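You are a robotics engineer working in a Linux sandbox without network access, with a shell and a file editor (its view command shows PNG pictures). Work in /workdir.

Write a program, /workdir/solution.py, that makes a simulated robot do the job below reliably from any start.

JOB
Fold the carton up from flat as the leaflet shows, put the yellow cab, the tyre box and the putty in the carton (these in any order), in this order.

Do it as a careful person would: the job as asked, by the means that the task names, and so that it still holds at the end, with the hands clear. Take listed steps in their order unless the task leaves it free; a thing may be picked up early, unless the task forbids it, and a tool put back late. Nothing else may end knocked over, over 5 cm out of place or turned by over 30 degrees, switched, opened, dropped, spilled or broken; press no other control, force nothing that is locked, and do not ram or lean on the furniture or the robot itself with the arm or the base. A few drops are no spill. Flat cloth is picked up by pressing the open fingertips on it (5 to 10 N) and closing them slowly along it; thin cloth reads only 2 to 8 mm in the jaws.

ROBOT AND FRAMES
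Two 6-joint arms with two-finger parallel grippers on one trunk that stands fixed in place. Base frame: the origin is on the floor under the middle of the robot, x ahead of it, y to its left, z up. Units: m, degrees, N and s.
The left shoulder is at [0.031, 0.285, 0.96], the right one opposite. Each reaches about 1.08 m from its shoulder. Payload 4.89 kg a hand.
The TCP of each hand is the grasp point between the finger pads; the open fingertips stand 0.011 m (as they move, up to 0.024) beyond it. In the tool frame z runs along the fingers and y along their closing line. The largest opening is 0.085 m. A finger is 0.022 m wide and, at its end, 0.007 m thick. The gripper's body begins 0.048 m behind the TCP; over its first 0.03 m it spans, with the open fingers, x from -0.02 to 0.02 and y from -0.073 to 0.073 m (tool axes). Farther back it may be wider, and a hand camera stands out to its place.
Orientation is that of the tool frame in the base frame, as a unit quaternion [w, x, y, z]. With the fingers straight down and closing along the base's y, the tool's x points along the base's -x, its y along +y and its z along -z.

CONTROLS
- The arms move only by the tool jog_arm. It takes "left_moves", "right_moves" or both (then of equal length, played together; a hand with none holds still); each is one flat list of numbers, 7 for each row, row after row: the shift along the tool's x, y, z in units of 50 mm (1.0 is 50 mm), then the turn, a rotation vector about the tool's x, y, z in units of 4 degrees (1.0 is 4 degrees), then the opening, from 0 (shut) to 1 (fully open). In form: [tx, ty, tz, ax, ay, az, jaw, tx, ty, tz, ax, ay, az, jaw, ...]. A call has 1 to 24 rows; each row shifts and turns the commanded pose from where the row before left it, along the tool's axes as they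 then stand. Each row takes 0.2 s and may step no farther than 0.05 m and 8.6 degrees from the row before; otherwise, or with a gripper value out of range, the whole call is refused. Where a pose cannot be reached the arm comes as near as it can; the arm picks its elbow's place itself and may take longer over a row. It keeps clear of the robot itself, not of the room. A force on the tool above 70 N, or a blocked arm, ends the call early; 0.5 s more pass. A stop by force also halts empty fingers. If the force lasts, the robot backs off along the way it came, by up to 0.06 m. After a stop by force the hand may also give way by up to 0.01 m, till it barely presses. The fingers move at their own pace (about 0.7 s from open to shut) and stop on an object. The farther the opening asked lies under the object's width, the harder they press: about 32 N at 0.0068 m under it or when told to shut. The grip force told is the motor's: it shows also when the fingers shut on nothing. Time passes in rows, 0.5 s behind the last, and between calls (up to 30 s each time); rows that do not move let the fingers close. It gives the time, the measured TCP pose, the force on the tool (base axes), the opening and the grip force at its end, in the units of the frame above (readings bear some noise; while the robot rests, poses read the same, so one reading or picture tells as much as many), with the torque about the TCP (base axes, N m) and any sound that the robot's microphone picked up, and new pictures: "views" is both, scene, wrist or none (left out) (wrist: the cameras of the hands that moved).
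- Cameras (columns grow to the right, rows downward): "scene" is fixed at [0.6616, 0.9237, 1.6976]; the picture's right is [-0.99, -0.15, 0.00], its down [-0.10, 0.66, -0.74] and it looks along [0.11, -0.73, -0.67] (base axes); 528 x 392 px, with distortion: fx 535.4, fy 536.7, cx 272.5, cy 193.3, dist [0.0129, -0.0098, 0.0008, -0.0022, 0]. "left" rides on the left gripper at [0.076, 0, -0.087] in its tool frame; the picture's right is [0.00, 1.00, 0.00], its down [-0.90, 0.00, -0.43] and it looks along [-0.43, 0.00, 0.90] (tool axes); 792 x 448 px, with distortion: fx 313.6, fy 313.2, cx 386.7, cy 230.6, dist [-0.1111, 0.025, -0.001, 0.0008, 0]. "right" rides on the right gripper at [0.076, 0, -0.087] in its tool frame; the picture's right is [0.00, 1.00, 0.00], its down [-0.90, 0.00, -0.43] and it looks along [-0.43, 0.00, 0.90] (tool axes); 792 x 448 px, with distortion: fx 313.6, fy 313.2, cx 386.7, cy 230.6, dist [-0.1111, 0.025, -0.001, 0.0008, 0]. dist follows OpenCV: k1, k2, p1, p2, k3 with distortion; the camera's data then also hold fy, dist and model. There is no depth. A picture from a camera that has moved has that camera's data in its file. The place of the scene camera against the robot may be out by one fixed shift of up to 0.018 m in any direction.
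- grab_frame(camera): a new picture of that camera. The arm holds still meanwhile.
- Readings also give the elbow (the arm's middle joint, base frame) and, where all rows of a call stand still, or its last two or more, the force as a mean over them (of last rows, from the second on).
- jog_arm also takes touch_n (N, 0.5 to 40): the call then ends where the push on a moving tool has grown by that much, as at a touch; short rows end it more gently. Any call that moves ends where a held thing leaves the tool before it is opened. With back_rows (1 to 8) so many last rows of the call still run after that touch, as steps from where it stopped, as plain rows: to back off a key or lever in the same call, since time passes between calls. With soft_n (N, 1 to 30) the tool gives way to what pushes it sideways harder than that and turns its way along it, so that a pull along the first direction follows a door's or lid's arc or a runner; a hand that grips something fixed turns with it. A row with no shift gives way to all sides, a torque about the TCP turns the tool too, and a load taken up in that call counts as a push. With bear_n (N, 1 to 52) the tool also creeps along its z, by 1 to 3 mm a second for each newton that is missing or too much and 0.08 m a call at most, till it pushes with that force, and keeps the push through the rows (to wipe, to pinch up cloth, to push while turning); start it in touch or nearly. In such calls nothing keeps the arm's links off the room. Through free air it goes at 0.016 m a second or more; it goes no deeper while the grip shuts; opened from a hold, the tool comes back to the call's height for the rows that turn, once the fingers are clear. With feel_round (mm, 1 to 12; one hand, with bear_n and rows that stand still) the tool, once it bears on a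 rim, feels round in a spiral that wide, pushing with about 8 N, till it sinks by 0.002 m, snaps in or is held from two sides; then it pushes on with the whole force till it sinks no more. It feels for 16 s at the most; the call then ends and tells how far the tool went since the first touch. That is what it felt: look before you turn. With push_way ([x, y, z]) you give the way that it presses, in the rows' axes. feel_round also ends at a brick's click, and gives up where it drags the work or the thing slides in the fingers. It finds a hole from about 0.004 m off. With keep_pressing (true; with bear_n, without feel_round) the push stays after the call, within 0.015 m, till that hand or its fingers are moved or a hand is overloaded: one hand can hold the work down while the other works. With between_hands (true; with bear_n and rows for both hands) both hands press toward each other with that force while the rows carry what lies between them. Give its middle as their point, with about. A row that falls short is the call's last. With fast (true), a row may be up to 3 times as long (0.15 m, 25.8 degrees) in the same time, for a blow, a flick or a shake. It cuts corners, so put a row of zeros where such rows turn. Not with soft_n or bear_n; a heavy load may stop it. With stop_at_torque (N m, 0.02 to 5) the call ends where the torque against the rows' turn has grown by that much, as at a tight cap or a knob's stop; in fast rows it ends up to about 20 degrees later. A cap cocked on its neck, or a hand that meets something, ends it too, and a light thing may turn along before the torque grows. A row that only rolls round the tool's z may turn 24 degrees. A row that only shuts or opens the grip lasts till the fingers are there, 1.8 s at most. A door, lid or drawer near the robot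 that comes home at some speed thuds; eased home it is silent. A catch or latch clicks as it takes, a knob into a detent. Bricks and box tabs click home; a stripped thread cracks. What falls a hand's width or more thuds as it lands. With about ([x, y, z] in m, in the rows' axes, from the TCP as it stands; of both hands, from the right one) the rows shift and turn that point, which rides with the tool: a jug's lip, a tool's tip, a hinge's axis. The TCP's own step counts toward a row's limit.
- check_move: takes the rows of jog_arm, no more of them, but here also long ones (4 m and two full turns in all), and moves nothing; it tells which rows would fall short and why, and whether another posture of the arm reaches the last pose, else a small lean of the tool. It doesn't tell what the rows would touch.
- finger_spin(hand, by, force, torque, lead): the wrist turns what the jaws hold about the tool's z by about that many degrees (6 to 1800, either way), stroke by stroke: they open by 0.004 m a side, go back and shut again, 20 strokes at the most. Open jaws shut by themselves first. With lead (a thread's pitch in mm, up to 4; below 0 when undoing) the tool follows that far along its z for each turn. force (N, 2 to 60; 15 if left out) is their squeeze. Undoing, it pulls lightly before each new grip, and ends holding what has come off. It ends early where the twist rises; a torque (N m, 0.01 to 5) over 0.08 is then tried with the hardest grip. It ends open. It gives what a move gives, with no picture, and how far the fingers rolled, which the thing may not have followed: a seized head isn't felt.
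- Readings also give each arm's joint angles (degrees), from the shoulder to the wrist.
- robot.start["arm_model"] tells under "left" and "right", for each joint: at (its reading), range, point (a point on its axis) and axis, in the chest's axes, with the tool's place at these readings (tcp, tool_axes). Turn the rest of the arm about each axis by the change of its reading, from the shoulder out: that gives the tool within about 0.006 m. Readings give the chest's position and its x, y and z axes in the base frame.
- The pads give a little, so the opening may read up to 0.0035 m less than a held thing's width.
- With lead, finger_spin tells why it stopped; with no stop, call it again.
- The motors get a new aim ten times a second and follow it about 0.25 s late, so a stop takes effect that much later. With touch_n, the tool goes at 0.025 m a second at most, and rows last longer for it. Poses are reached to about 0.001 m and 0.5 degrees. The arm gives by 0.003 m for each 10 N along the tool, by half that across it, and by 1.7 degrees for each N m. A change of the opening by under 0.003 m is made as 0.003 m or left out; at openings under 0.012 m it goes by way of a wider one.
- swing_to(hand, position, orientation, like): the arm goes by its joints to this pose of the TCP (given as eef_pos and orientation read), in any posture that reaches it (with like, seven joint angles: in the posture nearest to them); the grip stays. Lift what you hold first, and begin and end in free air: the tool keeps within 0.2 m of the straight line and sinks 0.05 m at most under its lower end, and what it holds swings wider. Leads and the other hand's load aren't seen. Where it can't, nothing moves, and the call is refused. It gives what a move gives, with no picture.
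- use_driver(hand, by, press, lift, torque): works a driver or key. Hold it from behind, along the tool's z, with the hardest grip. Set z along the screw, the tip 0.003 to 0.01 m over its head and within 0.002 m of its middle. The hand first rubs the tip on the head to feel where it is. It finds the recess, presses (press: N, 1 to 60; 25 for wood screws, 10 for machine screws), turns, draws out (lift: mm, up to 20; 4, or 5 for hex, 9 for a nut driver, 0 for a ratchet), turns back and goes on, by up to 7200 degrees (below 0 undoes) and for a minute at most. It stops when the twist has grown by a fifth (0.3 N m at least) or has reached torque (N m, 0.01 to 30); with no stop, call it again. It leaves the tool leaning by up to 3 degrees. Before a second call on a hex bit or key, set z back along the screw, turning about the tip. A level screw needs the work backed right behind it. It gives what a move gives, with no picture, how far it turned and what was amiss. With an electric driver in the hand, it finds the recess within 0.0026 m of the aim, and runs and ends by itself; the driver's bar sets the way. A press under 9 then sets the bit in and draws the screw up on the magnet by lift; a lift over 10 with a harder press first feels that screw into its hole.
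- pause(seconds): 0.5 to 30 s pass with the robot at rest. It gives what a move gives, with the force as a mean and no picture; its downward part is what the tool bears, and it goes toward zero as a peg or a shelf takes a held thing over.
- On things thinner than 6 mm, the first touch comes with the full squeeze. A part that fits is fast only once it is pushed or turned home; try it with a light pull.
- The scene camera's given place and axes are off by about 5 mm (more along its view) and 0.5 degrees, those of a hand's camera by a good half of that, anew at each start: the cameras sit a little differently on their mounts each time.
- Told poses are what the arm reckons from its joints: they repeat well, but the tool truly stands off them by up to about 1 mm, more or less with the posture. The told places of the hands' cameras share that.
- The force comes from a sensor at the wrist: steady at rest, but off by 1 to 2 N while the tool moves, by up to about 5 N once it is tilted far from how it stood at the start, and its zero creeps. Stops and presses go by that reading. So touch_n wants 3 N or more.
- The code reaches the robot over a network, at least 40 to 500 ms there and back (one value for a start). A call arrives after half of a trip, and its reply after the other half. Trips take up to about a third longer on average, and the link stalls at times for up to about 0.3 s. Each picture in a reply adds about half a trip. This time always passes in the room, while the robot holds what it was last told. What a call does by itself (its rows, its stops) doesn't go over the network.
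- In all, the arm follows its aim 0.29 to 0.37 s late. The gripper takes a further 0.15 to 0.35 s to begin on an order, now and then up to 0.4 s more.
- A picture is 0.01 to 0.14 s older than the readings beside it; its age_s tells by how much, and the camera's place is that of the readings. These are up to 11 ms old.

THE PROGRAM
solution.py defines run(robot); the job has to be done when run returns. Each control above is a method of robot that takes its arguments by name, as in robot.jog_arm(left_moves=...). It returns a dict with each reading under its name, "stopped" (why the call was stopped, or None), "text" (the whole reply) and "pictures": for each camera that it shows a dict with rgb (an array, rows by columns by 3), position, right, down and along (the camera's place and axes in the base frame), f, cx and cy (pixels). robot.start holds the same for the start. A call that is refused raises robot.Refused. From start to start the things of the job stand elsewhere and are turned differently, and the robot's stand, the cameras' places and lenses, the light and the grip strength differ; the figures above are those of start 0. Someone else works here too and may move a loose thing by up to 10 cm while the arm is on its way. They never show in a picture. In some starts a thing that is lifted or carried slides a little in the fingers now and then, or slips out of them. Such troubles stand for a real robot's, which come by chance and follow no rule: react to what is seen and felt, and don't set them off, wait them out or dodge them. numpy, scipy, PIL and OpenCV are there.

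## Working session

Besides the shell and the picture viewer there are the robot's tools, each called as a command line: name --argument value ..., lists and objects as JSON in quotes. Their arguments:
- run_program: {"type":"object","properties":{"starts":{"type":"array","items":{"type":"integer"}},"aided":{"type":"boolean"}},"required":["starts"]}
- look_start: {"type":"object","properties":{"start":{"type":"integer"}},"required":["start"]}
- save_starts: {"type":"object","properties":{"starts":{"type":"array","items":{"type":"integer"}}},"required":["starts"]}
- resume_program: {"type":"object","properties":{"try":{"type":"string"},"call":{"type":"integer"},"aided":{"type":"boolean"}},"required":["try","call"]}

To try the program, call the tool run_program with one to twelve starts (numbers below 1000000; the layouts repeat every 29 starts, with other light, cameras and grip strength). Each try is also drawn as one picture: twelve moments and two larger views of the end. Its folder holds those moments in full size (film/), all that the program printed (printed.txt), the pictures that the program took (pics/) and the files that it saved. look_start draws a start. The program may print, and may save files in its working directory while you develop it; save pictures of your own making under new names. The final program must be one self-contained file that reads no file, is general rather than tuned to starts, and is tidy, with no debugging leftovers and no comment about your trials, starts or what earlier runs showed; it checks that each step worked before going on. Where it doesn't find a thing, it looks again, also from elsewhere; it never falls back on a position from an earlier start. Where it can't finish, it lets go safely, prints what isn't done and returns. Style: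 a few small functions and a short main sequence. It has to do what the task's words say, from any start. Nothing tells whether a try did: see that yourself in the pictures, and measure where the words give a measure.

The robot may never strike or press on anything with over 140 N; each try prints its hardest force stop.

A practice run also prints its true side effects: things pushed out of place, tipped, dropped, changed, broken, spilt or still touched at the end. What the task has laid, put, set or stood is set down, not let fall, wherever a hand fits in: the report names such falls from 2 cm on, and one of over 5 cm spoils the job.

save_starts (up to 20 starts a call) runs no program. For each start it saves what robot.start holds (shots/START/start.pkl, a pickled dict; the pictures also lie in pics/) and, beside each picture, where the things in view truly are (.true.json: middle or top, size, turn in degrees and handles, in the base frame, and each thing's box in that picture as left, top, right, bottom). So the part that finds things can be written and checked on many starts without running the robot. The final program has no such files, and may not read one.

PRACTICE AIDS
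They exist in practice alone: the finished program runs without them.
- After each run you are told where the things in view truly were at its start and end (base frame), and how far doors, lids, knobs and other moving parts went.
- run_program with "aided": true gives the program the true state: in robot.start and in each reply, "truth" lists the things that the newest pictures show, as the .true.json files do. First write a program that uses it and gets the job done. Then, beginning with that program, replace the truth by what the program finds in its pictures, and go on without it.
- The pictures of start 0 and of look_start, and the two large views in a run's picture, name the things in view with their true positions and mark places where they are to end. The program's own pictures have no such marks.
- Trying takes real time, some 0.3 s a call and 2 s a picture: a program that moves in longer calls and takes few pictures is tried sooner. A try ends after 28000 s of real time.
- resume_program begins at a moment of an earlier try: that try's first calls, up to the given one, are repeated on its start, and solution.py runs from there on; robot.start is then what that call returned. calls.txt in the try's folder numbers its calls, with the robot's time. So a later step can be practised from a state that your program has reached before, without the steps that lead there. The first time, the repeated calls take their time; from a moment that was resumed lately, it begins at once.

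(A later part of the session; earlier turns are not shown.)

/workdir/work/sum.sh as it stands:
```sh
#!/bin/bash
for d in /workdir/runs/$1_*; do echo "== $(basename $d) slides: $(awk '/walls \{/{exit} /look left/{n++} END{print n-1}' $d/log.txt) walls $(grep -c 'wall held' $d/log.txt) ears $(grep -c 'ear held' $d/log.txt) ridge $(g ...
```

run_program --starts '[12,51,53,47,56,30,49,54,57,39]' --aided true

```text
start 12: the program ran to its end; ended at 568 s after 282 calls; force stops 0; side effects: none; picture: runs/036_start12/film.png
truly, at the start (base frame, m): carton middle [0.772, 0.31, 0.741], turned 42.0 degrees; yellow cab middle [0.786, -0.036, 0.767], turned 54.0 degrees; carton inside top [0.769, 0.313, 0.743], turned 42.0 degrees; tyre box middle [0.92, -0.025, 0.758], turned 53.0 degrees; putty middle [0.794, -0.225, 0.759], turned 25.0 degrees; carton left back ear middle [0.607, 0.291, 0.741], turned to 0.0 degrees (shut 90.0, open 0.0); carton left outer wall middle [0.668, 0.216, 0.741], turned to 0.0 degrees (shut 90.0, open 0.0); carton left wall top middle [0.642, 0.193, 0.741], turned to 0.0 degrees (shut 90.0, open 0.0); carton left inner wall middle [0.617, 0.17, 0.741], turned to 0.0 degrees (shut 90.0, open 0.0); carton back wall middle [0.706, 0.383, 0.741], turned to 0.0 degrees (shut 90.0, open 0.0); carton left front ear middle [0.737, 0.148, 0.741], turned to 0.0 degrees (shut 90.0, open 0.0); carton front wall middle [0.838, 0.237, 0.741], turned to 0.0 degrees (shut 90.0, open 0.0); carton right back ear middle [0.807, 0.472, 0.741], turned to 0.0 degrees (shut 90.0, open 0.0); carton right outer wall middle [0.876, 0.404, 0.741], turned to 0.0 degrees (shut 90.0, open 0.0); carton right wall top middle [0.902, 0.427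, 0.741], turned to 0.0 degrees (shut 90.0, open 0.0)
truly, at the end (base frame, m): carton middle [0.689, 0.138, 0.741], turned 91.0 degrees; yellow cab middle [0.689, 0.087, 0.77], turned 91.0 degrees; carton inside top [0.685, 0.138, 0.743], turned 91.0 degrees; tyre box middle [0.688, 0.153, 0.761], turned 0.0 degrees; putty middle [0.688, 0.208, 0.762], turned 101.0 degrees; carton left wall top middle [0.692, 0.033, 0.805], turned to 88.9 degrees (shut 90.0, open 0.0); carton left inner wall middle [0.692, 0.036, 0.774], turned to 90.5 degrees (shut 90.0, open 0.0); carton left outer wall middle [0.692, 0.029, 0.773], turned to 89.6 degrees (shut 90.0, open 0.0); carton left back ear middle [0.655, 0.032, 0.772], turned to 89.6 degrees (shut 90.0, open 0.0); carton left front ear middle [0.729, 0.034, 0.772], turned to 89.6 degrees (shut 90.0, open 0.0); carton back wall middle [0.622, 0.136, 0.773], turned to 89.4 degrees (shut 90.0, open 0.0); carton front wall middle [0.756, 0.139, 0.773], turned to 89.2 degrees (shut 90.0, open 0.0); carton right wall top middle [0.687, 0.243, 0.804], turned to 93.7 degrees (shut 90.0, open 0.0); carton right inner wall middle [0.687, 0.239, 0.773], turned to 85.6 degrees (shut 90.0, open 0.0); carton right outer wall middle [0.687, 0.246, 0.773], turned to 89.6 degrees (shut 90.0, open 0.0); carton right back ear middle [0.65, 0.242, 0.772], turned to 89.6 degrees (shut 90.0, open 0.0)
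truly, parts that move: carton left back ear turns from 90 (shut) to 0 (open) degrees: 0 at the start, -0.1 to 146 on the way, 89.6 at the end; carton left outer wall turns from 90 (shut) to 0 (open) degrees: 0 at the start, 0 to 96.6 on the way, 89.6 at the end; carton left wall top turns from 90 (shut) to 0 (open) degrees: 0 at the start, 0 to 98.4 on the way, 88.9 at the end; carton left inner wall turns from 90 (shut) to 0 (open) degrees: 0 at the start, 0 to 109.6 on the way, 90.5 at the end; carton back wall turns from 90 (shut) to 0 (open) degrees: 0 at the start, 0 to 131.6 on the way, 89.4 at the end; carton left front ear turns from 90 (shut) to 0 (open) degrees: 0 at the start, -0.3 to 143.3 on the way, 89.6 at the end; carton front wall turns from 90 (shut) to 0 (open) degrees: 0 at the start, 0 to 134.3 on the way, 89.2 at the end; carton right back ear turns from 90 (shut) to 0 (open) degrees: 0 at the start, -0.1 to 141.1 on the way, 89.6 at the end
The carton is folded, and the cab, the tyre box and the putty are in it.

start 51: the program ran to its end; ended at 540 s after 230 calls; force stops 0; side effects: none; picture: runs/036_start51/film.png
truly, at the start (base frame, m): carton middle [0.827, 0.233, 0.741], turned -114.0 degrees; yellow cab middle [0.947, -0.025, 0.767], turned 165.0 degrees; carton inside top [0.831, 0.232, 0.743], turned -114.0 degrees; tyre box middle [1.017, -0.137, 0.758], turned -20.0 degrees; putty middle [0.726, -0.087, 0.759], turned 126.0 degrees; carton right front ear middle [0.684, 0.149, 0.741], turned to 0.0 degrees (shut 90.0, open 0.0); carton front wall middle [0.737, 0.273, 0.741], turned to 0.0 degrees (shut 90.0, open 0.0); carton right outer wall middle [0.771, 0.105, 0.741], turned to 0.0 degrees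 (shut 90.0, open 0.0); carton right wall top middle [0.757, 0.073, 0.741], turned to 0.0 degrees (shut 90.0, open 0.0); carton right inner wall middle [0.743, 0.042, 0.741], turned to 0.0 degrees (shut 90.0, open 0.0); carton left front ear middle [0.793, 0.396, 0.741], turned to 0.0 degrees (shut 90.0, open 0.0)
truly, at the end (base frame, m): carton middle [0.7, 0.228, 0.741], turned -89.0 degrees; yellow cab middle [0.875, -0.082, 0.767], turned -157.0 degrees; carton inside top [0.704, 0.228, 0.743], turned -89.0 degrees; tyre box middle [0.914, -0.203, 0.758], turned 14.0 degrees; putty middle [0.735, -0.103, 0.759], turned 131.0 degrees; carton right wall top middle [0.702, 0.123, 0.806], turned to 69.7 degrees (shut 90.0, open 0.0); carton right back ear middle [0.742, 0.124, 0.775], turned to 89.6 degrees (shut 90.0, open 0.0); carton right inner wall middle [0.702, 0.127, 0.776], turned to 107.8 degrees (shut 90.0, open 0.0); carton right outer wall middle [0.702, 0.12, 0.773], turned to 89.8 degrees (shut 90.0, open 0.0); carton right front ear middle [0.661, 0.122, 0.775], turned to 89.6 degrees (shut 90.0, open 0.0); carton back wall middle [0.77, 0.229, 0.773], turned to 83.6 degrees (shut 90.0, open 0.0); carton front wall middle [0.63, 0.227, 0.773], turned to 83.6 degrees (shut 90.0, open 0.0); carton left inner wall middle [0.696, 0.437, 0.742], turned to -0.0 degrees (shut 90.0, open 0.0); carton left wall top middle [0.697, 0.403, 0.742], turned to 0.0 degrees (shut 90.0, open 0.0); carton left back ear middle [0.738, 0.339, 0.775], turned to 80.2 degrees (shut 90.0, open 0.0); carton left front ear middle [0.658, 0.336, 0.775], turned to 83.3 degrees (shut 90.0, open 0.0)
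truly, parts that move: carton right front ear turns from 90 (shut) to 0 (open) degrees: 0 at the start, -0.1 to 147 on the way, 89.6 at the end; carton front wall turns from 90 (shut) to 0 (open) degrees: 0 at the start, 0 to 132.8 on the way, 83.6 at the end; carton right outer wall turns from 90 (shut) to 0 (open) degrees: 0 at the start, 0 to 95.9 on the way, 89.8 at the end; carton right wall top turns from 90 (shut) to 0 (open) degrees: 0 at the start, 0 to 98.3 on the way, 69.7 at the end; carton right inner wall turns from 90 (shut) to 0 (open) degrees: 0 at the start, 0 to 108.9 on the way, 107.8 at the end; carton left front ear turns from 90 (shut) to 0 (open) degrees: 0 at the start, -0.1 to 142.6 on the way, 83.3 at the end; carton left outer wall turns from 90 (shut) to 0 (open) degrees: 0 at the start, 0 to 1.5 on the way, 0.4 at the end; carton back wall turns from 90 (shut) to 0 (open) degrees: 0 at the start, 0 to 134.6 on the way, 83.6 at the end
Not done: folding the carton and packing it (an end's tabs do not click home).

start 53: the program ran to its end; ended at 586 s after 287 calls; force stops 0; side effects: none; picture: runs/036_start53/film.png
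truly, at the start (base frame, m): carton middle [0.855, 0.319, 0.741], turned -74.0 degrees; yellow cab middle [0.758, -0.21, 0.767], turned 153.0 degrees; carton inside top [0.859, 0.32, 0.743], turned -74.0 degrees; tyre box middle [0.956, -0.187, 0.758], turned -163.0 degrees; putty middle [0.79, 0.091, 0.759], turned -167.0 degrees; carton front wall middle [0.761, 0.291, 0.741], turned to 0.0 degrees (shut 90.0, open 0.0); carton left front ear middle [0.724, 0.421, 0.741], turned to 0.0 degrees (shut 90.0, open 0.0); carton right front ear middle [0.8, 0.162, 0.741], turned to 0.0 degrees (shut 90.0, open 0.0); carton left outer wall middle [0.816, 0.453, 0.741], turned to 0.0 degrees (shut 90.0, open 0.0); carton left wall top middle [0.806, 0.487, 0.741], turned to 0.0 degrees (shut 90.0, open 0.0); carton left inner wall middle [0.796, 0.52, 0.741], turned to 0.0 degrees (shut 90.0, open 0.0); carton right outer wall middle [0.895, 0.185, 0.741], turned to 0.0 degrees (shut 90.0, open 0.0)
truly, at the end (base frame, m): carton middle [0.739, 0.08, 0.741], turned -89.0 degrees; yellow cab middle [0.738, 0.028, 0.77], turned -90.0 degrees; carton inside top [0.743, 0.08, 0.743], turned -89.0 degrees; tyre box middle [0.738, 0.095, 0.761], turned -179.0 degrees; putty middle [0.737, 0.152, 0.762], turned -91.0 degrees; carton right wall top middle [0.74, -0.025, 0.805], turned to 90.3 degrees (shut 90.0, open 0.0); carton right inner wall middle [0.74, -0.021, 0.773], turned to 89.0 degrees (shut 90.0, open 0.0); carton right outer wall middle [0.74, -0.028, 0.773], turned to 89.6 degrees (shut 90.0, open 0.0); carton right front ear middle [0.703, -0.026, 0.772], turned to 89.6 degrees (shut 90.0, open 0.0); carton right back ear middle [0.777, -0.025, 0.772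], turned to 89.6 degrees (shut 90.0, open 0.0); carton front wall middle [0.672, 0.079, 0.773], turned to 89.4 degrees (shut 90.0, open 0.0); carton back wall middle [0.806, 0.081, 0.773], turned to 89.3 degrees (shut 90.0, open 0.0); carton left wall top middle [0.737, 0.185, 0.804], turned to 94.4 degrees (shut 90.0, open 0.0); carton left inner wall middle [0.737, 0.181, 0.773], turned to 84.9 degrees (shut 90.0, open 0.0); carton left outer wall middle [0.737, 0.189, 0.773], turned to 89.6 degrees (shut 90.0, open 0.0); carton left front ear middle [0.7, 0.185, 0.772], turned to 89.6 degrees (shut 90.0, open 0.0)
truly, parts that move: carton front wall turns from 90 (shut) to 0 (open) degrees: 0 at the start, 0 to 131.7 on the way, 89.4 at the end; carton left front ear turns from 90 (shut) to 0 (open) degrees: 0 at the start, -0.1 to 140.7 on the way, 89.6 at the end; carton right front ear turns from 90 (shut) to 0 (open) degrees: 0 at the start, -0.1 to 146.8 on the way, 89.6 at the end; carton left outer wall turns from 90 (shut) to 0 (open) degrees: 0 at the start, 0 to 90 on the way, 89.6 at the end; carton left wall top turns from 90 (shut) to 0 (open) degrees: 0 at the start, 0 to 98.3 on the way, 94.4 at the end; carton left inner wall turns from 90 (shut) to 0 (open) degrees: 0 at the start, 0 to 100.3 on the way, 84.9 at the end; carton right outer wall turns from 90 (shut) to 0 (open) degrees: 0 at the start, -0.1 to 96.5 on the way, 89.6 at the end; carton right wall top turns from 90 (shut) to 0 (open) degrees: 0 at the start, 0 to 98.2 on the way, 90.3 at the end
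The carton is folded, and the cab, the tyre box and the putty are in it.

start 47: the program ran to its end; ended at 165 s after 80 calls; force stops 0; side effects: none; picture: runs/036_start47/film.png
truly, at the start (base frame, m): carton middle [0.802, 0.216, 0.741], turned -48.0 degrees; yellow cab middle [0.81, -0.122, 0.767], turned 111.0 degrees; carton inside top [0.805, 0.218, 0.743], turned -48.0 degrees; tyre box middle [0.707, -0.142, 0.758], turned 133.0 degrees; putty middle [0.952, -0.198, 0.759], turned -84.0 degrees; carton left front ear middle [0.64, 0.251, 0.741], turned to 0.0 degrees (shut 90.0, open 0.0); carton left outer wall middle [0.709, 0.32, 0.741], turned to 0.0 degrees (shut 90.0, open 0.0); carton left wall top middle [0.686, 0.346, 0.741], turned to 0.0 degrees (shut 90.0, open 0.0); carton front wall middle [0.729, 0.15, 0.741], turned to 0.0 degrees (shut 90.0, open 0.0); carton left inner wall middle [0.663, 0.371, 0.741], turned to 0.0 degrees (shut 90.0, open 0.0); carton left back ear middle [0.784, 0.381, 0.741], turned to 0.0 degrees (shut 90.0, open 0.0); carton back wall middle [0.875, 0.281, 0.741], turned to 0.0 degrees (shut 90.0, open 0.0); carton right front ear middle [0.82, 0.051, 0.741], turned to 0.0 degrees (shut 90.0, open 0.0); carton right outer wall middle [0.896, 0.111, 0.741], turned to 0.0 degrees (shut 90.0, open 0.0); carton right wall top middle [0.919, 0.085, 0.741], turned to 0.0 degrees (shut 90.0, open 0.0); carton right back ear middle [0.964, 0.18, 0.741], turned to 0.0 degrees (shut 90.0, open 0.0)
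truly, at the end (base frame, m): carton middle [0.646, 0.209, 0.741], turned -90.0 degrees; yellow cab middle [0.81, -0.122, 0.767], turned 111.0 degrees; carton inside top [0.65, 0.209, 0.743], turned -90.0 degrees; tyre box middle [0.707, -0.142, 0.758], turned 133.0 degrees; putty middle [0.952, -0.198, 0.759], turned -84.0 degrees; carton right outer wall middle [0.647, 0.069, 0.742], turned to 0.1 degrees (shut 90.0, open 0.0); carton back wall middle [0.741, 0.209, 0.755], turned to 25.1 degrees (shut 90.0, open 0.0); carton right back ear middle [0.74, 0.074, 0.754], turned to 0.1 degrees (shut 90.0, open 0.0); carton front wall middle [0.548, 0.208, 0.742], turned to 0.8 degrees (shut 90.0, open 0.0); carton left front ear middle [0.549, 0.343, 0.742], turned to -0.1 degrees (shut 90.0, open 0.0); carton right wall top middle [0.647, 0.034, 0.742], turned to 0.3 degrees (shut 90.0, open 0.0); carton right front ear middle [0.55, 0.073, 0.742], turned to -0.1 degrees (shut 90.0, open 0.0); carton right inner wall middle [0.647, -0.001, 0.742], turned to 0.0 degrees (shut 90.0, open 0.0); carton left outer wall middle [0.645, 0.349, 0.742], turned to 0.1 degrees (shut 90.0, open 0.0); carton left back ear middle [0.739, 0.344, 0.754], turned to 0.0 degrees (shut 90.0, open 0.0); carton left wall top middle [0.645, 0.384, 0.742], turned to 0.1 degrees (shut 90.0, open 0.0)
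truly, parts that move: carton left front ear turns from 90 (shut) to 0 (open) degrees: 0 at the start, -0.1 to 0 on the way, -0.1 at the end; carton left outer wall turns from 90 (shut) to 0 (open) degrees: 0 at the start, 0 to 1.6 on the way, 0.1 at the end; carton left wall top turns from 90 (shut) to 0 (open) degrees: 0 at the start, 0 to 0.2 on the way, 0.1 at the end; carton front wall turns from 90 (shut) to 0 (open) degrees: 0 at the start, 0 to 4.2 on the way, 0.8 at the end; carton left inner wall turns from 90 (shut) to 0 (open) degrees: 0 at the start, 0 to 0 on the way, -0 at the end; carton left back ear turns from 90 (shut) to 0 (open) degrees: 0 at the start, 0 to 0 on the way, 0 at the end; carton back wall turns from 90 (shut) to 0 (open) degrees: 0 at the start, 0 to 58.8 on the way, 25.1 at the end; carton right front ear turns from 90 (shut) to 0 (open) degrees: 0 at the start, -0.1 to 0.1 on the way, -0.1 at the end
Not done: folding the carton and packing it (a hand does not get to its place).

start 56: the program ran to its end; ended at 12 s after 11 calls; force stops 0; side effects: none; picture: runs/036_start56/film.png
truly, at the start (base frame, m): carton middle [0.832, 0.144, 0.741], turned 62.0 degrees; yellow cab middle [0.972, -0.18, 0.767], turned -48.0 degrees; carton inside top [0.828, 0.146, 0.743], turned 62.0 degrees; tyre box middle [0.841, -0.142, 0.758], turned 63.0 degrees; putty middle [0.933, -0.299, 0.759], turned 105.0 degrees; carton left back ear middle [0.683, 0.072, 0.741], turned to 0.0 degrees (shut 90.0, open 0.0); carton back wall middle [0.745, 0.191, 0.741], turned to 0.0 degrees (shut 90.0, open 0.0); carton left inner wall middle [0.733, -0.04, 0.741], turned to 0.0 degrees (shut 90.0, open 0.0); carton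 left wall top middle [0.749, -0.01, 0.741], turned to 0.0 degrees (shut 90.0, open 0.0); carton left outer wall middle [0.766, 0.021, 0.741], turned to 0.0 degrees (shut 90.0, open 0.0); carton left front ear middle [0.853, -0.02, 0.741], turned to 0.0 degrees (shut 90.0, open 0.0)
truly, at the end (base frame, m): carton middle [0.832, 0.144, 0.741], turned 62.0 degrees; yellow cab middle [0.972, -0.18, 0.767], turned -48.0 degrees; carton inside top [0.828, 0.146, 0.743], turned 62.0 degrees; tyre box middle [0.841, -0.142, 0.758], turned 63.0 degrees; putty middle [0.933, -0.299, 0.759], turned 105.0 degrees; carton left back ear middle [0.683, 0.072, 0.741], turned to 0.0 degrees (shut 90.0, open 0.0); carton left outer wall middle [0.766, 0.021, 0.741], turned to 0.0 degrees (shut 90.0, open 0.0); carton left wall top middle [0.749, -0.01, 0.741], turned to 0.0 degrees (shut 90.0, open 0.0); carton left inner wall middle [0.733, -0.04, 0.741], turned to 0.0 degrees (shut 90.0, open 0.0); carton back wall middle [0.745, 0.191, 0.741], turned to 0.0 degrees (shut 90.0, open 0.0); carton left front ear middle [0.853, -0.02, 0.741], turned to 0.0 degrees (shut 90.0, open 0.0); carton front wall middle [0.918, 0.098, 0.741], turned to 0.0 degrees (shut 90.0, open 0.0); carton right back ear middle [0.811, 0.309, 0.741], turned to 0.0 degrees (shut 90.0, open 0.0)
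truly, parts that move: carton left back ear turns from 90 (shut) to 0 (open) degrees: 0 at the start, 0 to 0 on the way, 0 at the end; carton back wall turns from 90 (shut) to 0 (open) degrees: 0 at the start, 0 to 0 on the way, 0 at the end; carton left inner wall turns from 90 (shut) to 0 (open) degrees: 0 at the start, 0 to 0 on the way, 0 at the end; carton left wall top turns from 90 (shut) to 0 (open) degrees: 0 at the start, 0 to 0 on the way, 0 at the end; carton left outer wall turns from 90 (shut) to 0 (open) degrees: 0 at the start, 0 to 0 on the way, 0 at the end; carton left front ear turns from 90 (shut) to 0 (open) degrees: 0 at the start, 0 to 0 on the way, 0 at the end; carton right back ear turns from 90 (shut) to 0 (open) degrees: 0 at the start, 0 to 0 on the way, 0 at the end; carton right outer wall turns from 90 (shut) to 0 (open) degrees: 0 at the start, 0 to 0 on the way, 0 at the end
Not done: folding the carton and packing it (the flat carton is not in sight).

start 30: the program ran to its end; ended at 658 s after 270 calls; force stops 0; side effects: none; picture: runs/036_start30/film.png
truly, at the start (base frame, m): carton middle [0.844, 0.222, 0.741], turned 98.0 degrees; yellow cab middle [0.814, -0.088, 0.767], turned 102.0 degrees; carton inside top [0.84, 0.221, 0.743], turned 98.0 degrees; tyre box middle [0.926, -0.092, 0.758], turned 35.0 degrees; putty middle [0.846, -0.253, 0.759], turned 77.0 degrees; carton back wall middle [0.747, 0.207, 0.741], turned to 0.0 degrees (shut 90.0, open 0.0); carton right back ear middle [0.729, 0.341, 0.741], turned to 0.0 degrees (shut 90.0, open 0.0); carton left back ear middle [0.769, 0.074, 0.741], turned to 0.0 degrees (shut 90.0, open 0.0); carton left inner wall middle [0.875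, 0.015, 0.741], turned to 0.0 degrees (shut 90.0, open 0.0); carton left wall top middle [0.87, 0.049, 0.741], turned to 0.0 degrees (shut 90.0, open 0.0)
truly, at the end (base frame, m): carton middle [0.69, 0.127, 0.741], turned 92.0 degrees; yellow cab middle [0.692, 0.074, 0.77], turned 91.0 degrees; carton inside top [0.686, 0.126, 0.743], turned 92.0 degrees; tyre box middle [0.69, 0.143, 0.761], turned 1.0 degrees; putty middle [0.688, 0.197, 0.762], turned 154.0 degrees; carton left wall top middle [0.693, 0.021, 0.805], turned to 87.9 degrees (shut 90.0, open 0.0); carton left inner wall middle [0.693, 0.025, 0.774], turned to 91.4 degrees (shut 90.0, open 0.0); carton left outer wall middle [0.693, 0.018, 0.773], turned to 89.6 degrees (shut 90.0, open 0.0); carton left back ear middle [0.656, 0.02, 0.772], turned to 89.6 degrees (shut 90.0, open 0.0); carton left front ear middle [0.73, 0.023, 0.772], turned to 89.6 degrees (shut 90.0, open 0.0); carton back wall middle [0.623, 0.124, 0.773], turned to 89.2 degrees (shut 90.0, open 0.0); carton front wall middle [0.757, 0.129, 0.773], turned to 89.2 degrees (shut 90.0, open 0.0); carton right wall top middle [0.687, 0.232, 0.804], turned to 92.6 degrees (shut 90.0, open 0.0); carton right inner wall middle [0.687, 0.228, 0.773], turned to 86.7 degrees (shut 90.0, open 0.0); carton right outer wall middle [0.687, 0.235, 0.773], turned to 89.6 degrees (shut 90.0, open 0.0); carton right back ear middle [0.65, 0.23, 0.772], turned to 89.6 degrees (shut 90.0, open 0.0)
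truly, parts that move: carton back wall turns from 90 (shut) to 0 (open) degrees: 0 at the start, 0 to 131.5 on the way, 89.2 at the end; carton right back ear turns from 90 (shut) to 0 (open) degrees: 0 at the start, -0.1 to 141.8 on the way, 89.6 at the end; carton left back ear turns from 90 (shut) to 0 (open) degrees: 0 at the start, -0.1 to 146.1 on the way, 89.6 at the end; carton left inner wall turns from 90 (shut) to 0 (open) degrees: 0 at the start, 0 to 108.3 on the way, 91.4 at the end; carton left wall top turns from 90 (shut) to 0 (open) degrees: 0 at the start, 0 to 99.3 on the way, 87.9 at the end; carton right outer wall turns from 90 (shut) to 0 (open) degrees: 0 at the start, 0 to 89.7 on the way, 89.6 at the end; carton right wall top turns from 90 (shut) to 0 (open) degrees: 0 at the start, 0 to 98.3 on the way, 92.6 at the end; carton right inner wall turns from 90 (shut) to 0 (open) degrees: 0 at the start, 0 to 98.9 on the way, 86.7 at the end
The carton is folded, and the cab, the tyre box and the putty are in it.

start 49: the program ran to its end; ended at 708 s after 295 calls; force stops 0; side effects: none; picture: runs/036_start49/film.png
truly, at the start (base frame, m): carton middle [0.843, 0.128, 0.741], turned 56.0 degrees; yellow cab middle [0.867, -0.356, 0.767], turned -118.0 degrees; carton inside top [0.84, 0.13, 0.743], turned 56.0 degrees; tyre box middle [0.888, -0.173, 0.758], turned -178.0 degrees; putty middle [0.734, -0.331, 0.759], turned 16.0 degrees; carton left back ear middle [0.687, 0.071, 0.741], turned to 0.0 degrees (shut 90.0, open 0.0); carton back wall middle [0.762, 0.183, 0.741], turned to 0.0 degrees (shut 90.0, open 0.0); carton left outer wall middle [0.764, 0.012, 0.741], turned to 0.0 degrees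 (shut 90.0, open 0.0); carton left wall top middle [0.744, -0.017, 0.741], turned to 0.0 degrees (shut 90.0, open 0.0); carton right back ear middle [0.84, 0.293, 0.741], turned to 0.0 degrees (shut 90.0, open 0.0); carton left inner wall middle [0.725, -0.045, 0.741], turned to 0.0 degrees (shut 90.0, open 0.0); carton right outer wall middle [0.922, 0.243, 0.741], turned to 0.0 degrees (shut 90.0, open 0.0); carton left front ear middle [0.847, -0.038, 0.741], turned to 0.0 degrees (shut 90.0, open 0.0); carton front wall middle [0.924, 0.072, 0.741], turned to 0.0 degrees (shut 90.0, open 0.0)
truly, at the end (base frame, m): carton middle [0.69, 0.131, 0.741], turned 93.0 degrees; yellow cab middle [0.691, 0.075, 0.77], turned -88.0 degrees; carton inside top [0.686, 0.131, 0.743], turned 93.0 degrees; tyre box middle [0.67, 0.144, 0.761], turned -179.0 degrees; putty middle [0.686, 0.202, 0.762], turned 107.0 degrees; carton left wall top middle [0.695, 0.026, 0.804], turned to 93.1 degrees (shut 90.0, open 0.0); carton left inner wall middle [0.695, 0.03, 0.773], turned to 86.2 degrees (shut 90.0, open 0.0); carton left outer wall middle [0.695, 0.023, 0.773], turned to 89.6 degrees (shut 90.0, open 0.0); carton left back ear middle [0.658, 0.024, 0.772], turned to 89.6 degrees (shut 90.0, open 0.0); carton left front ear middle [0.732, 0.028, 0.772], turned to 89.6 degrees (shut 90.0, open 0.0); carton back wall middle [0.623, 0.128, 0.773], turned to 89.3 degrees (shut 90.0, open 0.0); carton front wall middle [0.757, 0.134, 0.773], turned to 89.2 degrees (shut 90.0, open 0.0); carton right wall top middle [0.685, 0.236, 0.804], turned to 94.2 degrees (shut 90.0, open 0.0); carton right inner wall middle [0.685, 0.232, 0.773], turned to 85.1 degrees (shut 90.0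, open 0.0); carton right outer wall middle [0.685, 0.24, 0.773], turned to 89.6 degrees (shut 90.0, open 0.0); carton right back ear middle [0.648, 0.234, 0.772], turned to 89.6 degrees (shut 90.0, open 0.0)
truly, parts that move: carton left back ear turns from 90 (shut) to 0 (open) degrees: 0 at the start, -0.1 to 145.1 on the way, 89.6 at the end; carton back wall turns from 90 (shut) to 0 (open) degrees: 0 at the start, 0 to 133.8 on the way, 89.3 at the end; carton left outer wall turns from 90 (shut) to 0 (open) degrees: 0 at the start, 0 to 95.2 on the way, 89.6 at the end; carton left wall top turns from 90 (shut) to 0 (open) degrees: 0 at the start, 0 to 99.4 on the way, 93.1 at the end; carton right back ear turns from 90 (shut) to 0 (open) degrees: 0 at the start, -0.2 to 143.5 on the way, 89.6 at the end; carton left inner wall turns from 90 (shut) to 0 (open) degrees: 0 at the start, 0 to 108.5 on the way, 86.2 at the end; carton right outer wall turns from 90 (shut) to 0 (open) degrees: 0 at the start, 0 to 89.7 on the way, 89.6 at the end; carton left front ear turns from 90 (shut) to 0 (open) degrees: 0 at the start, -2.2 to 145 on the way, 89.6 at the end
The carton is folded, and the cab, the tyre box and the putty are in it.

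start 54: the program ran to its end; ended at 614 s after 305 calls; force stops 0; side effects: none; picture: runs/036_start54/film.png
truly, at the start (base frame, m): carton middle [0.86, 0.104, 0.741], turned 86.0 degrees; yellow cab middle [0.951, -0.204, 0.767], turned -4.0 degrees; carton inside top [0.856, 0.105, 0.743], turned 86.0 degrees; tyre box middle [0.712, -0.215, 0.758], turned 69.0 degrees; putty middle [0.73, -0.109, 0.759], turned -161.0 degrees; carton back wall middle [0.762, 0.111, 0.741], turned to 0.0 degrees (shut 90.0, open 0.0); carton right back ear middle [0.773, 0.246, 0.741], turned to 0.0 degrees (shut 90.0, open 0.0); carton left back ear middle [0.754, -0.023, 0.741], turned to 0.0 degrees (shut 90.0, open 0.0); carton right outer wall middle [0.87, 0.244, 0.741], turned to 0.0 degrees (shut 90.0, open 0.0); carton right wall top middle [0.872, 0.279, 0.741], turned to 0.0 degrees (shut 90.0, open 0.0); carton right inner wall middle [0.874, 0.313, 0.741], turned to 0.0 degrees (shut 90.0, open 0.0); carton left outer wall middle [0.85, -0.035, 0.741], turned to 0.0 degrees (shut 90.0, open 0.0); carton left wall top middle [0.848, -0.07, 0.741], turned to 0.0 degrees (shut 90.0, open 0.0); carton front wall middle [0.958, 0.097, 0.741], turned to 0.0 degrees (shut 90.0, open 0.0)
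truly, at the end (base frame, m): carton middle [0.74, 0.087, 0.741], turned 92.0 degrees; yellow cab middle [0.743, 0.032, 0.77], turned 93.0 degrees; carton inside top [0.736, 0.087, 0.743], turned 92.0 degrees; tyre box middle [0.742, 0.101, 0.761], turned 2.0 degrees; putty middle [0.738, 0.156, 0.762], turned -98.0 degrees; carton left wall top middle [0.744, -0.018, 0.804], turned to 92.0 degrees (shut 90.0, open 0.0); carton right wall top middle [0.735, 0.192, 0.804], turned to 92.3 degrees (shut 90.0, open 0.0); carton left inner wall middle [0.744, -0.015, 0.773], turned to 87.3 degrees (shut 90.0, open 0.0); carton left outer wall middle [0.744, -0.022, 0.773], turned to 89.6 degrees (shut 90.0, open 0.0); carton left front ear middle [0.781, -0.017, 0.772], turned to 89.6 degrees (shut 90.0, open 0.0); carton left back ear middle [0.707, -0.02, 0.772], turned to 89.6 degrees (shut 90.0, open 0.0); carton right outer wall middle [0.735, 0.195, 0.773], turned to 89.6 degrees (shut 90.0, open 0.0); carton front wall middle [0.806, 0.09, 0.773], turned to 89.1 degrees (shut 90.0, open 0.0); carton back wall middle [0.673, 0.084, 0.773], turned to 89.4 degrees (shut 90.0, open 0.0); carton right inner wall middle [0.735, 0.188, 0.773], turned to 87.0 degrees (shut 90.0, open 0.0); carton right back ear middle [0.698, 0.19, 0.772], turned to 89.6 degrees (shut 90.0, open 0.0)
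truly, parts that move: carton back wall turns from 90 (shut) to 0 (open) degrees: 0 at the start, 0 to 132.1 on the way, 89.4 at the end; carton right back ear turns from 90 (shut) to 0 (open) degrees: 0 at the start, -0.1 to 143.7 on the way, 89.6 at the end; carton left back ear turns from 90 (shut) to 0 (open) degrees: 0 at the start, -0.2 to 143.4 on the way, 89.6 at the end; carton right outer wall turns from 90 (shut) to 0 (open) degrees: 0 at the start, 0 to 89.8 on the way, 89.6 at the end; carton right wall top turns from 90 (shut) to 0 (open) degrees: 0 at the start, 0 to 98.3 on the way, 92.3 at the end; carton right inner wall turns from 90 (shut) to 0 (open) degrees: 0 at the start, 0 to 100.7 on the way, 87 at the end; carton left outer wall turns from 90 (shut) to 0 (open) degrees: 0 at the start, 0 to 96.6 on the way, 89.6 at the end; carton left wall top turns from 90 (shut) to 0 (open) degrees: 0 at the start, 0 to 98.5 on the way, 92 at the end
The carton is folded, and the cab, the tyre box and the putty are in it.

start 57: the program ran to its end; ended at 673 s after 304 calls; force stops 0; side effects: none; picture: runs/036_start57/film.png
truly, at the start (base frame, m): carton middle [0.864, 0.237, 0.741], turned 78.0 degrees; yellow cab middle [0.601, 0.102, 0.767], turned 83.0 degrees; carton inside top [0.86, 0.238, 0.743], turned 78.0 degrees; tyre box middle [0.688, -0.162, 0.758], turned -132.0 degrees; putty middle [0.657, 0.014, 0.759], turned 161.0 degrees; carton right back ear middle [0.797, 0.389, 0.741], turned to 0.0 degrees (shut 90.0, open 0.0); carton back wall middle [0.768, 0.257, 0.741], turned to 0.0 degrees (shut 90.0, open 0.0); carton right outer wall middle [0.893, 0.374, 0.741], turned to 0.0 degrees (shut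 90.0, open 0.0); carton left inner wall middle [0.822, 0.032, 0.741], turned to 0.0 degrees (shut 90.0, open 0.0); carton left back ear middle [0.742, 0.125, 0.741], turned to 0.0 degrees (shut 90.0, open 0.0); carton right wall top middle [0.9, 0.408, 0.741], turned to 0.0 degrees (shut 90.0, open 0.0); carton right inner wall middle [0.907, 0.442, 0.741], turned to 0.0 degrees (shut 90.0, open 0.0); carton left wall top middle [0.829, 0.066, 0.741], turned to 0.0 degrees (shut 90.0, open 0.0)
truly, at the end (base frame, m): carton middle [0.633, 0.156, 0.741], turned 49.0 degrees; yellow cab middle [0.599, 0.118, 0.77], turned 49.0 degrees; carton inside top [0.63, 0.159, 0.743], turned 49.0 degrees; tyre box middle [0.644, 0.168, 0.761], turned 140.0 degrees; putty middle [0.678, 0.21, 0.762], turned 163.0 degrees; carton left wall top middle [0.564, 0.077, 0.804], turned to 91.1 degrees (shut 90.0, open 0.0); carton left inner wall middle [0.566, 0.08, 0.773], turned to 88.2 degrees (shut 90.0, open 0.0); carton left outer wall middle [0.561, 0.074, 0.773], turned to 89.6 degrees (shut 90.0, open 0.0); carton left back ear middle [0.536, 0.101, 0.772], turned to 89.6 degrees (shut 90.0, open 0.0); carton left front ear middle [0.592, 0.053, 0.772], turned to 89.6 degrees (shut 90.0, open 0.0); carton back wall middle [0.582, 0.2, 0.773], turned to 89.4 degrees (shut 90.0, open 0.0); carton front wall middle [0.683, 0.112, 0.773], turned to 89.2 degrees (shut 90.0, open 0.0); carton right wall top middle [0.701, 0.236, 0.805], turned to 90.3 degrees (shut 90.0, open 0.0); carton right inner wall middle [0.699, 0.233, 0.773], turned to 89.1 degrees (shut 90.0, open 0.0); carton right outer wall middle [0.704, 0.238, 0.773], turned to 89.6 degrees (shut 90.0, open 0.0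); carton right back ear middle [0.674, 0.26, 0.772], turned to 89.6 degrees (shut 90.0, open 0.0)
truly, parts that move: carton right back ear turns from 90 (shut) to 0 (open) degrees: 0 at the start, -0.5 to 141.2 on the way, 89.6 at the end; carton back wall turns from 90 (shut) to 0 (open) degrees: 0 at the start, 0 to 134.4 on the way, 89.4 at the end; carton right outer wall turns from 90 (shut) to 0 (open) degrees: 0 at the start, 0 to 89.9 on the way, 89.6 at the end; carton left inner wall turns from 90 (shut) to 0 (open) degrees: 0 at the start, 0 to 109.1 on the way, 88.2 at the end; carton left back ear turns from 90 (shut) to 0 (open) degrees: 0 at the start, -0.5 to 145.6 on the way, 89.6 at the end; carton right wall top turns from 90 (shut) to 0 (open) degrees: 0 at the start, 0 to 98.3 on the way, 90.3 at the end; carton right inner wall turns from 90 (shut) to 0 (open) degrees: 0 at the start, 0 to 108.9 on the way, 89.1 at the end; carton left wall top turns from 90 (shut) to 0 (open) degrees: 0 at the start, 0 to 99.3 on the way, 91.1 at the end
The carton is folded, and the cab, the tyre box and the putty are in it.

start 39: the program ran to its end; ended at 679 s after 316 calls; force stops 0; side effects: none; picture: runs/036_start39/film.png
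truly, at the start (base frame, m): carton middle [0.814, 0.167, 0.741], turned 94.0 degrees; yellow cab middle [1.016, 0.0, 0.767], turned 86.0 degrees; carton inside top [0.81, 0.167, 0.743], turned 94.0 degrees; tyre box middle [0.879, -0.135, 0.758], turned -117.0 degrees; putty middle [0.992, -0.267, 0.759], turned -104.0 degrees; carton left back ear middle [0.726, 0.026, 0.741], turned to 0.0 degrees (shut 90.0, open 0.0); carton left inner wall middle [0.828, -0.042, 0.741], turned to 0.0 degrees (shut 90.0, open 0.0); carton back wall middle [0.716, 0.161, 0.741], turned to -0.0 degrees (shut 90.0, open 0.0); carton right back ear middle [0.708, 0.295, 0.741], turned to 0.0 degrees (shut 90.0, open 0.0); carton left wall top middle [0.825, -0.007, 0.741], turned to 0.0 degrees (shut 90.0, open 0.0); carton left outer wall middle [0.823, 0.027, 0.741], turned to 0.0 degrees (shut 90.0, open 0.0); carton right outer wall middle [0.805, 0.307, 0.741], turned to 0.0 degrees (shut 90.0, open 0.0); carton right wall top middle [0.802, 0.342, 0.741], turned to 0.0 degrees (shut 90.0, open 0.0)
truly, at the end (base frame, m): carton middle [0.74, 0.162, 0.741], turned 91.0 degrees; yellow cab middle [0.861, -0.294, 0.767], turned 99.0 degrees; carton inside top [0.736, 0.162, 0.743], turned 91.0 degrees; tyre box middle [0.879, -0.154, 0.758], turned -162.0 degrees; putty middle [0.992, -0.267, 0.759], turned -104.0 degrees; carton left wall top middle [0.742, 0.057, 0.804], turned to 91.4 degrees (shut 90.0, open 0.0); carton left inner wall middle [0.742, 0.061, 0.773], turned to 87.9 degrees (shut 90.0, open 0.0); carton left outer wall middle [0.742, 0.053, 0.773], turned to 89.5 degrees (shut 90.0, open 0.0); carton left front ear middle [0.78, 0.058, 0.773], turned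 to 89.6 degrees (shut 90.0, open 0.0); carton left back ear middle [0.705, 0.056, 0.773], turned to 89.6 degrees (shut 90.0, open 0.0); carton front wall middle [0.808, 0.163, 0.773], turned to 87.7 degrees (shut 90.0, open 0.0); carton back wall middle [0.673, 0.161, 0.773], turned to 87.7 degrees (shut 90.0, open 0.0); carton right back ear middle [0.7, 0.271, 0.773], turned to 80.2 degrees (shut 90.0, open 0.0); carton right front ear middle [0.777, 0.274, 0.773], turned to 77.3 degrees (shut 90.0, open 0.0); carton right inner wall middle [0.737, 0.371, 0.742], turned to -0.0 degrees (shut 90.0, open 0.0); carton right wall top middle [0.737, 0.337, 0.742], turned to 0.1 degrees (shut 90.0, open 0.0)
truly, parts that move: carton left back ear turns from 90 (shut) to 0 (open) degrees: 0 at the start, -0.1 to 146.8 on the way, 89.6 at the end; carton left inner wall turns from 90 (shut) to 0 (open) degrees: 0 at the start, 0 to 100.6 on the way, 87.9 at the end; carton back wall turns from 90 (shut) to 0 (open) degrees: -0 at the start, -0 to 131.8 on the way, 87.7 at the end; carton right back ear turns from 90 (shut) to 0 (open) degrees: 0 at the start, -0.1 to 141.2 on the way, 80.2 at the end; carton left wall top turns from 90 (shut) to 0 (open) degrees: 0 at the start, 0 to 98.5 on the way, 91.4 at the end; carton left outer wall turns from 90 (shut) to 0 (open) degrees: 0 at the start, 0 to 95.9 on the way, 89.5 at the end; carton right outer wall turns from 90 (shut) to 0 (open) degrees: 0 at the start, 0 to 1.6 on the way, 0 at the end; carton right wall top turns from 90 (shut) to 0 (open) degrees: 0 at the start, 0 to 0.1 on the way, 0.1 at the end
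Not done: folding the carton and packing it (the carton does not slide to its place).
```

```bash
cd /workdir/work; ./sum.sh 036; cd ../runs; echo; tail -32 036_start51/log.txt | head -24 | cut -c1-210; echo; tail -12 036_start47/log.txt | head -8| cut -c1-220; echo; grep -A30 "ridge" 036_start39/log.txt | head -18 | cut -c1-200
```

```text
== 036_start12 slides: 4 walls 2 ears 4 ridge 2 carried 3 gmax  g 19.5 (-0.6,15.0,-1.4) 0.761 0 (-1.2,-51.0,89.6) 0.77 0 (0.7,70.0,99.6) 0.762 0 
== 036_start30 slides: 3 walls 2 ears 4 ridge 2 carried 3 gmax  g 17.5 (0.5,16.0,-0.7) 0.761 0 (0.4,-53.0,89.3) 0.77 0 (0.1,70.0,152.3) 0.762 0 
== 036_start39 slides: 1 walls 2 ears 4 ridge 1 carried 2 gmax  g 16.5 (133.3,-318.4,-163.0) 0.758 0 (112.8,-458.1,98.0) 0.767 0 (244.3,-433.4,-105.0) 0.759 0 
!! STUCK the carton does not slide to its place run:1230 < run:1134 < fold_carton:822 < fold_end:801 < bring:607
== 036_start47 slides: 3 walls 0 ears 0 ridge 0 carried 0 gmax  (61.0,-351.0,133.0) 0.758 0 (164.0,-331.0,111.0) 0.767 0 (306.0,-407.0,-84.0) 0.759 0 
!! STUCK a hand does not get to its place fold_carton:818 < fold_walls:779 < fold_wall:655 < reach_under:627 < travel:523
== 036_start49 slides: 3 walls 2 ears 4 ridge 2 carried 3 gmax  g 18.9 (-19.3,14.0,178.2) 0.761 0 (-1.7,-56.0,-90.8) 0.77 0 (-0.5,71.1,104.2) 0.762 0 
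== 036_start51 slides: 3 walls 2 ears 4 ridge 3 carried 3 gmax  g 18.9 (206.3,-434.8,13.0) 0.758 0 (169.4,-313.1,-158.0) 0.767 0 (29.1,-331.6,130.0) 0.759 0 
!! STUCK the thing has slipped from the fingers move_aside:1036 < carry:1227 < carry:980 < <genexpr>:980 < lower:964
!! STUCK an end's tabs do not click home run:1230 < run:1134 < fold_carton:821 < fold_end:812 < lock_end:767
== 036_start53 slides: 3 walls 2 ears 4 ridge 2 carried 4 gmax  g 17.8 (-0.8,15.0,-179.8) 0.761 0 (-1.8,-52.0,-90.8) 0.77 0 (-0.9,72.0,-91.8) 0.762 0 
== 036_start54 slides: 3 walls 2 ears 4 ridge 2 carried 4 gmax  g 26.8 (2.6,13.9,-0.5) 0.761 0 (0.6,-55.1,90.5) 0.77 0 (1.0,69.0,-100.5) 0.762 0 
== 036_start56 slides: -1 walls 0 ears 0 ridge 0 carried 0 gmax  (142.2,-248.3,91.0) 0.758 0 (275.7,-220.3,-20.0) 0.767 0 (297.2,-343.7,133.0) 0.759 0 
!! STUCK the flat carton is not in sight run:1230 < run:1132 < survey:1221 < survey:1108 < find_blank:1089
== 036_start57 slides: 2 walls 2 ears 4 ridge 2 carried 6 gmax  g 17.6 (0.5,16.3,-179.2) 0.761 0 (-0.9,-51.0,89.8) 0.77 0 (-1.2,70.3,-156.2) 0.762 0 
!! STUCK stopped in row 12 (right hand): the force on the tool changed by as much as was asked; the commanded move_aside:1036 < carry:1227 < carry:979 < take:946 < move:5

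[150] ear held: tip [36.9 80.9 42.9] F [-0.8  1.1  0.4] w 0.0 g 26.0 C(700.0,213.0,-1.0) eLB=138 eLF=83 eRB=-1 wB=76 wF=71
[157] t=345.9 look right (700.6,213.2,-0.4) err (0.6,1.2,0.3)
[157] ears []: tip [ -3.  261.5 170.2] F [-0.3  0.3  0.5] w 0.0 g 26.0 C(700.0,212.0,-0.6) eLB=80 eLF=83 eRB=-1 wB=74 wF=71
[159] t=349.1 look left (699.7,213.7,-0.5) err (-0.4,1.7,0.1)
[159] ears [-1, 1]: tip [   1.8 -258.4  168.8] F [0.4 1.  1.2] w 0.0 g 23.8 C(700.0,212.0,-0.6) eLB=80 eLF=83 eRB=-1 wB=74 wF=71
[165] ear held: tip [-48.5 -77.6  46.5] F [ 0.8 -0.1  0.7] w 0.0 g 25.0 C(701.0,213.0,0.0) eLB=80 eLF=83 eRB=-1 eRF=147 wB=74 wF=71
[170] ear held: tip [ 40.8 -79.   44.8] F [ 0.5 -0.2  0.8] w 0.0 g 24.2 C(701.0,213.0,0.0) eLB=80 eLF=83 eRB=142 eRF=86 wB=73 wF=69
[177] t=399.8 look left (701.2,213.8,-0.2) err (0.2,0.8,0.1)
[177] ears []: tip [  -3.1 -258.9  170.1] F [0.5 0.6 0.7] w 0.0 g 24.3 C(701.0,213.0,-0.3) eLB=80 eLF=83 eRB=83 eRF=86 wB=72 wF=69
[179] t=402.2 look left (701.0,214.1,-0.2) err (0.0,1.1,0.1)
[183] under: tip [ -63.1 -213.8  -20.6] F [-0.9 -0.5  0.8] w 0.0 g 24.1 C(701.0,213.0,0.0) eLB=80 eLF=83 eRB=83 eRF=86 wB=72 wF=69
[184] top: tip [ -56.7 -137.7   99. ] F [-1.1 -1.7  1.1] w 0.0 g 24.0 C(702.0,213.0,0.0) R1=77 R2=5 R3=4 eLB=80 eLF=83 eRB=85 eRF=86 wB=72 wF=69
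[185] lifted: tip [ -86.5 -212.9   13.8] F [-0.4 -0.6  1. ] w 0.0 g 24.6 C(702.0,213.0,0.0) R1=39 R2=1 R3=1 eLB=80 eLF=83 eRB=83 eRF=86 wB=72 wF=69
[187] up: tip [  -1.1 -120.8  112.9] F [ 0.6 -0.2  0.6] w 0.0 g 24.3 C(702.0,213.0,0.0) R1=86 R2=5 R3=4 eLB=80 eLF=83 eRB=88 eRF=88 wB=72 wF=69
[188] over: tip [ -0.  -70.4  76.8] F [0.4 1.6 7.4] w 0.0 g 24.0 C(702.0,213.0,0.0) R1=96 R2=35 R3=36 eLB=80 eLF=83 eRB=108 eRF=110 wB=71 wF=69
   [189] STOP stopped in row 4 (left hand): the held thing left the tool; the commanded pose is now the measured one
[194] walls in: tip [ -0.3 109.8  60. ] F [ 0.5 -0.2  6.6] w 52.9 g 0.5 C(702.0,213.0,0.0) R1=91 R2=44 R3=36 eLB=79 eLF=82 eRB=94 eRF=94 wB=86 wF=86
[195] open: tip [  0.5 -90.5  77. ] F [0.9 0.8 2.8] w 40.7 g 0.1 C(702.0,213.0,-0.2) R1=87 R2=47 R3=36 eLB=79 eLF=82 eRB=89 eRF=89 wB=86
[196] low: tip [   1.5 -108.5   31. ] F [-3.5  2.  25. ] w 54.4 g 16.2 C(702.0,231.0,0.0) R1=90 R2=96 R3=64 eLB=80 eLF=95 eRB=92 eRF=92 wB=86 wF=87
[201] squeezed: tip [   1.6 -109.6   30.4] F [ 0.6 10.4 21.2] w 54.8 g 16.7 C(702.0,225.0,0.0) R1=89 R2=98 R3=63 eLB=80 eLF=87 eRB=90 eRF=90 wB=86 wF=89
   [205] STOP stopped in row 3 (right hand): the held thing left the tool; the commanded pose is now the measured one
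[207] tucked: tip [  -2.5 -115.7   91. ] F [ 0.5  0.4 -0.1] w 39.2 g 0.1 C(699.0,225.0,1.0) R1=90 R2=70 R3=108 eLB=80 eLF=86 eRB=90 eRF=90 wB=84 wF=90
[212] ridge: tip [  -0.3 -115.1   60.4] F [-4.6 -4.  21.1] w 0.0 g 24.1 C(699.0,227.0,1.0) R1=90 R2=69 R3=109 eLB=80 eLF=83 eRB=91 eRF=90 wB=84 wF=84
[218] ridge: tip [ -35.9 -116.    60.3] F [-5.4 -5.5 25.9] w 0.0 g 23.6 C(700.0,228.0,0.8) R1=90 R2=69 R3=109 eLB=80 eLF=83 eRB=91 eRF=91 wB=84 wF=84

[43] t=86.8 look left (664.3,201.2,9.0) err (0.3,0.1,-0.0)
[51] t=101.8 look left (648.0,209.7,1.8) err (-0.0,-0.3,-0.1)
[59] t=115.8 look left (643.3,210.3,0.0) err (0.3,-0.7,-0.1)
[71] t=148.6 look right (644.0,210.4,0.2) err (-1.0,0.4,0.0)
[71] walls {-1: 0, 1: 0}: tip [  0.1 261.2 168.7] F [-0.7 -2.   0. ] w 0.0 g 30.4 C(645.0,210.0,0.2) wB=25 wF=1
!! STUCK a hand does not get to its place fold_carton:818 < fold_walls:779 < fold_wall:655 < reach_under:627 < travel:523
[76] TROUBLE left: tip [-148.    54.2    4.6] F [-2.   2.2  1. ] w 0.0 g 30.7 
[76] TROUBLE right: tip [  7.  -45.3   3.3] F [-7.3 -4.9 29.8] w 0.0 g 27.3 

[202] ridge: tip [  -2.6 -100.4   64.3] F [-4.1 -0.1 19.8] w 0.0 g 34.9 C(743.0,163.0,1.4) R1=90 R2=91 R3=88 eLB=77 eLF=80 eRB=90 eRF=90 wB=88 wF=88
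[207] t=469.7 look right (743.7,165.3,1.8) err (0.7,2.2,0.4)
[216] t=487.2 look right (740.5,163.0,1.9) err (1.5,1.9,0.4)
[225] t=504.9 look right (740.5,164.1,1.7) err (0.6,2.1,0.5)
[234] t=522.4 look right (740.3,162.6,1.8) err (0.4,1.6,0.4)
[243] t=540.0 look right (741.4,165.0,1.8) err (0.5,1.9,0.6)
[252] t=557.6 look right (739.9,161.7,1.8) err (1.0,1.7,0.5)
[261] t=575.3 look right (741.5,165.1,1.7) err (0.5,2.1,0.5)
[270] t=592.8 look right (740.2,162.7,1.8) err (1.3,1.7,0.8)
[279] t=610.4 look right (741.2,164.3,1.6) err (0.2,1.3,0.4)
[288] t=628.0 look right (739.7,163.0,1.6) err (0.7,1.9,0.6)
[297] t=645.5 look right (742.3,164.3,1.6) err (0.4,2.3,0.3)
[306] t=663.0 look right (739.7,162.6,1.6) err (0.7,1.6,0.6)
!! STUCK the carton does not slide to its place run:1230 < run:1134 < fold_carton:822 < fold_end:801 < bring:607
[312] TROUBLE left: tip [ -2.8 260.9 169.8] F [ 1.1  0.1 -0.2] w 0.0 g 36.7 
[312] TROUBLE right: tip [  3.3 -32.   96.7] F [-0.1  0.   1.5] w 60.0 g 0.0 
[316] end: tip [ -2.5 274.4 207.5] F [ 0.7 -0.5 -0.8] w 0.0 g 36.6 C(740.0,162.0,1.0) R1=90 R2=91 R3=88 eLB=77 eLF=80 eRB=90 eRF=90 wB=88 wF=88
FINAL tyre box (133.3,-318.4,-163.0) 0.758 0
```

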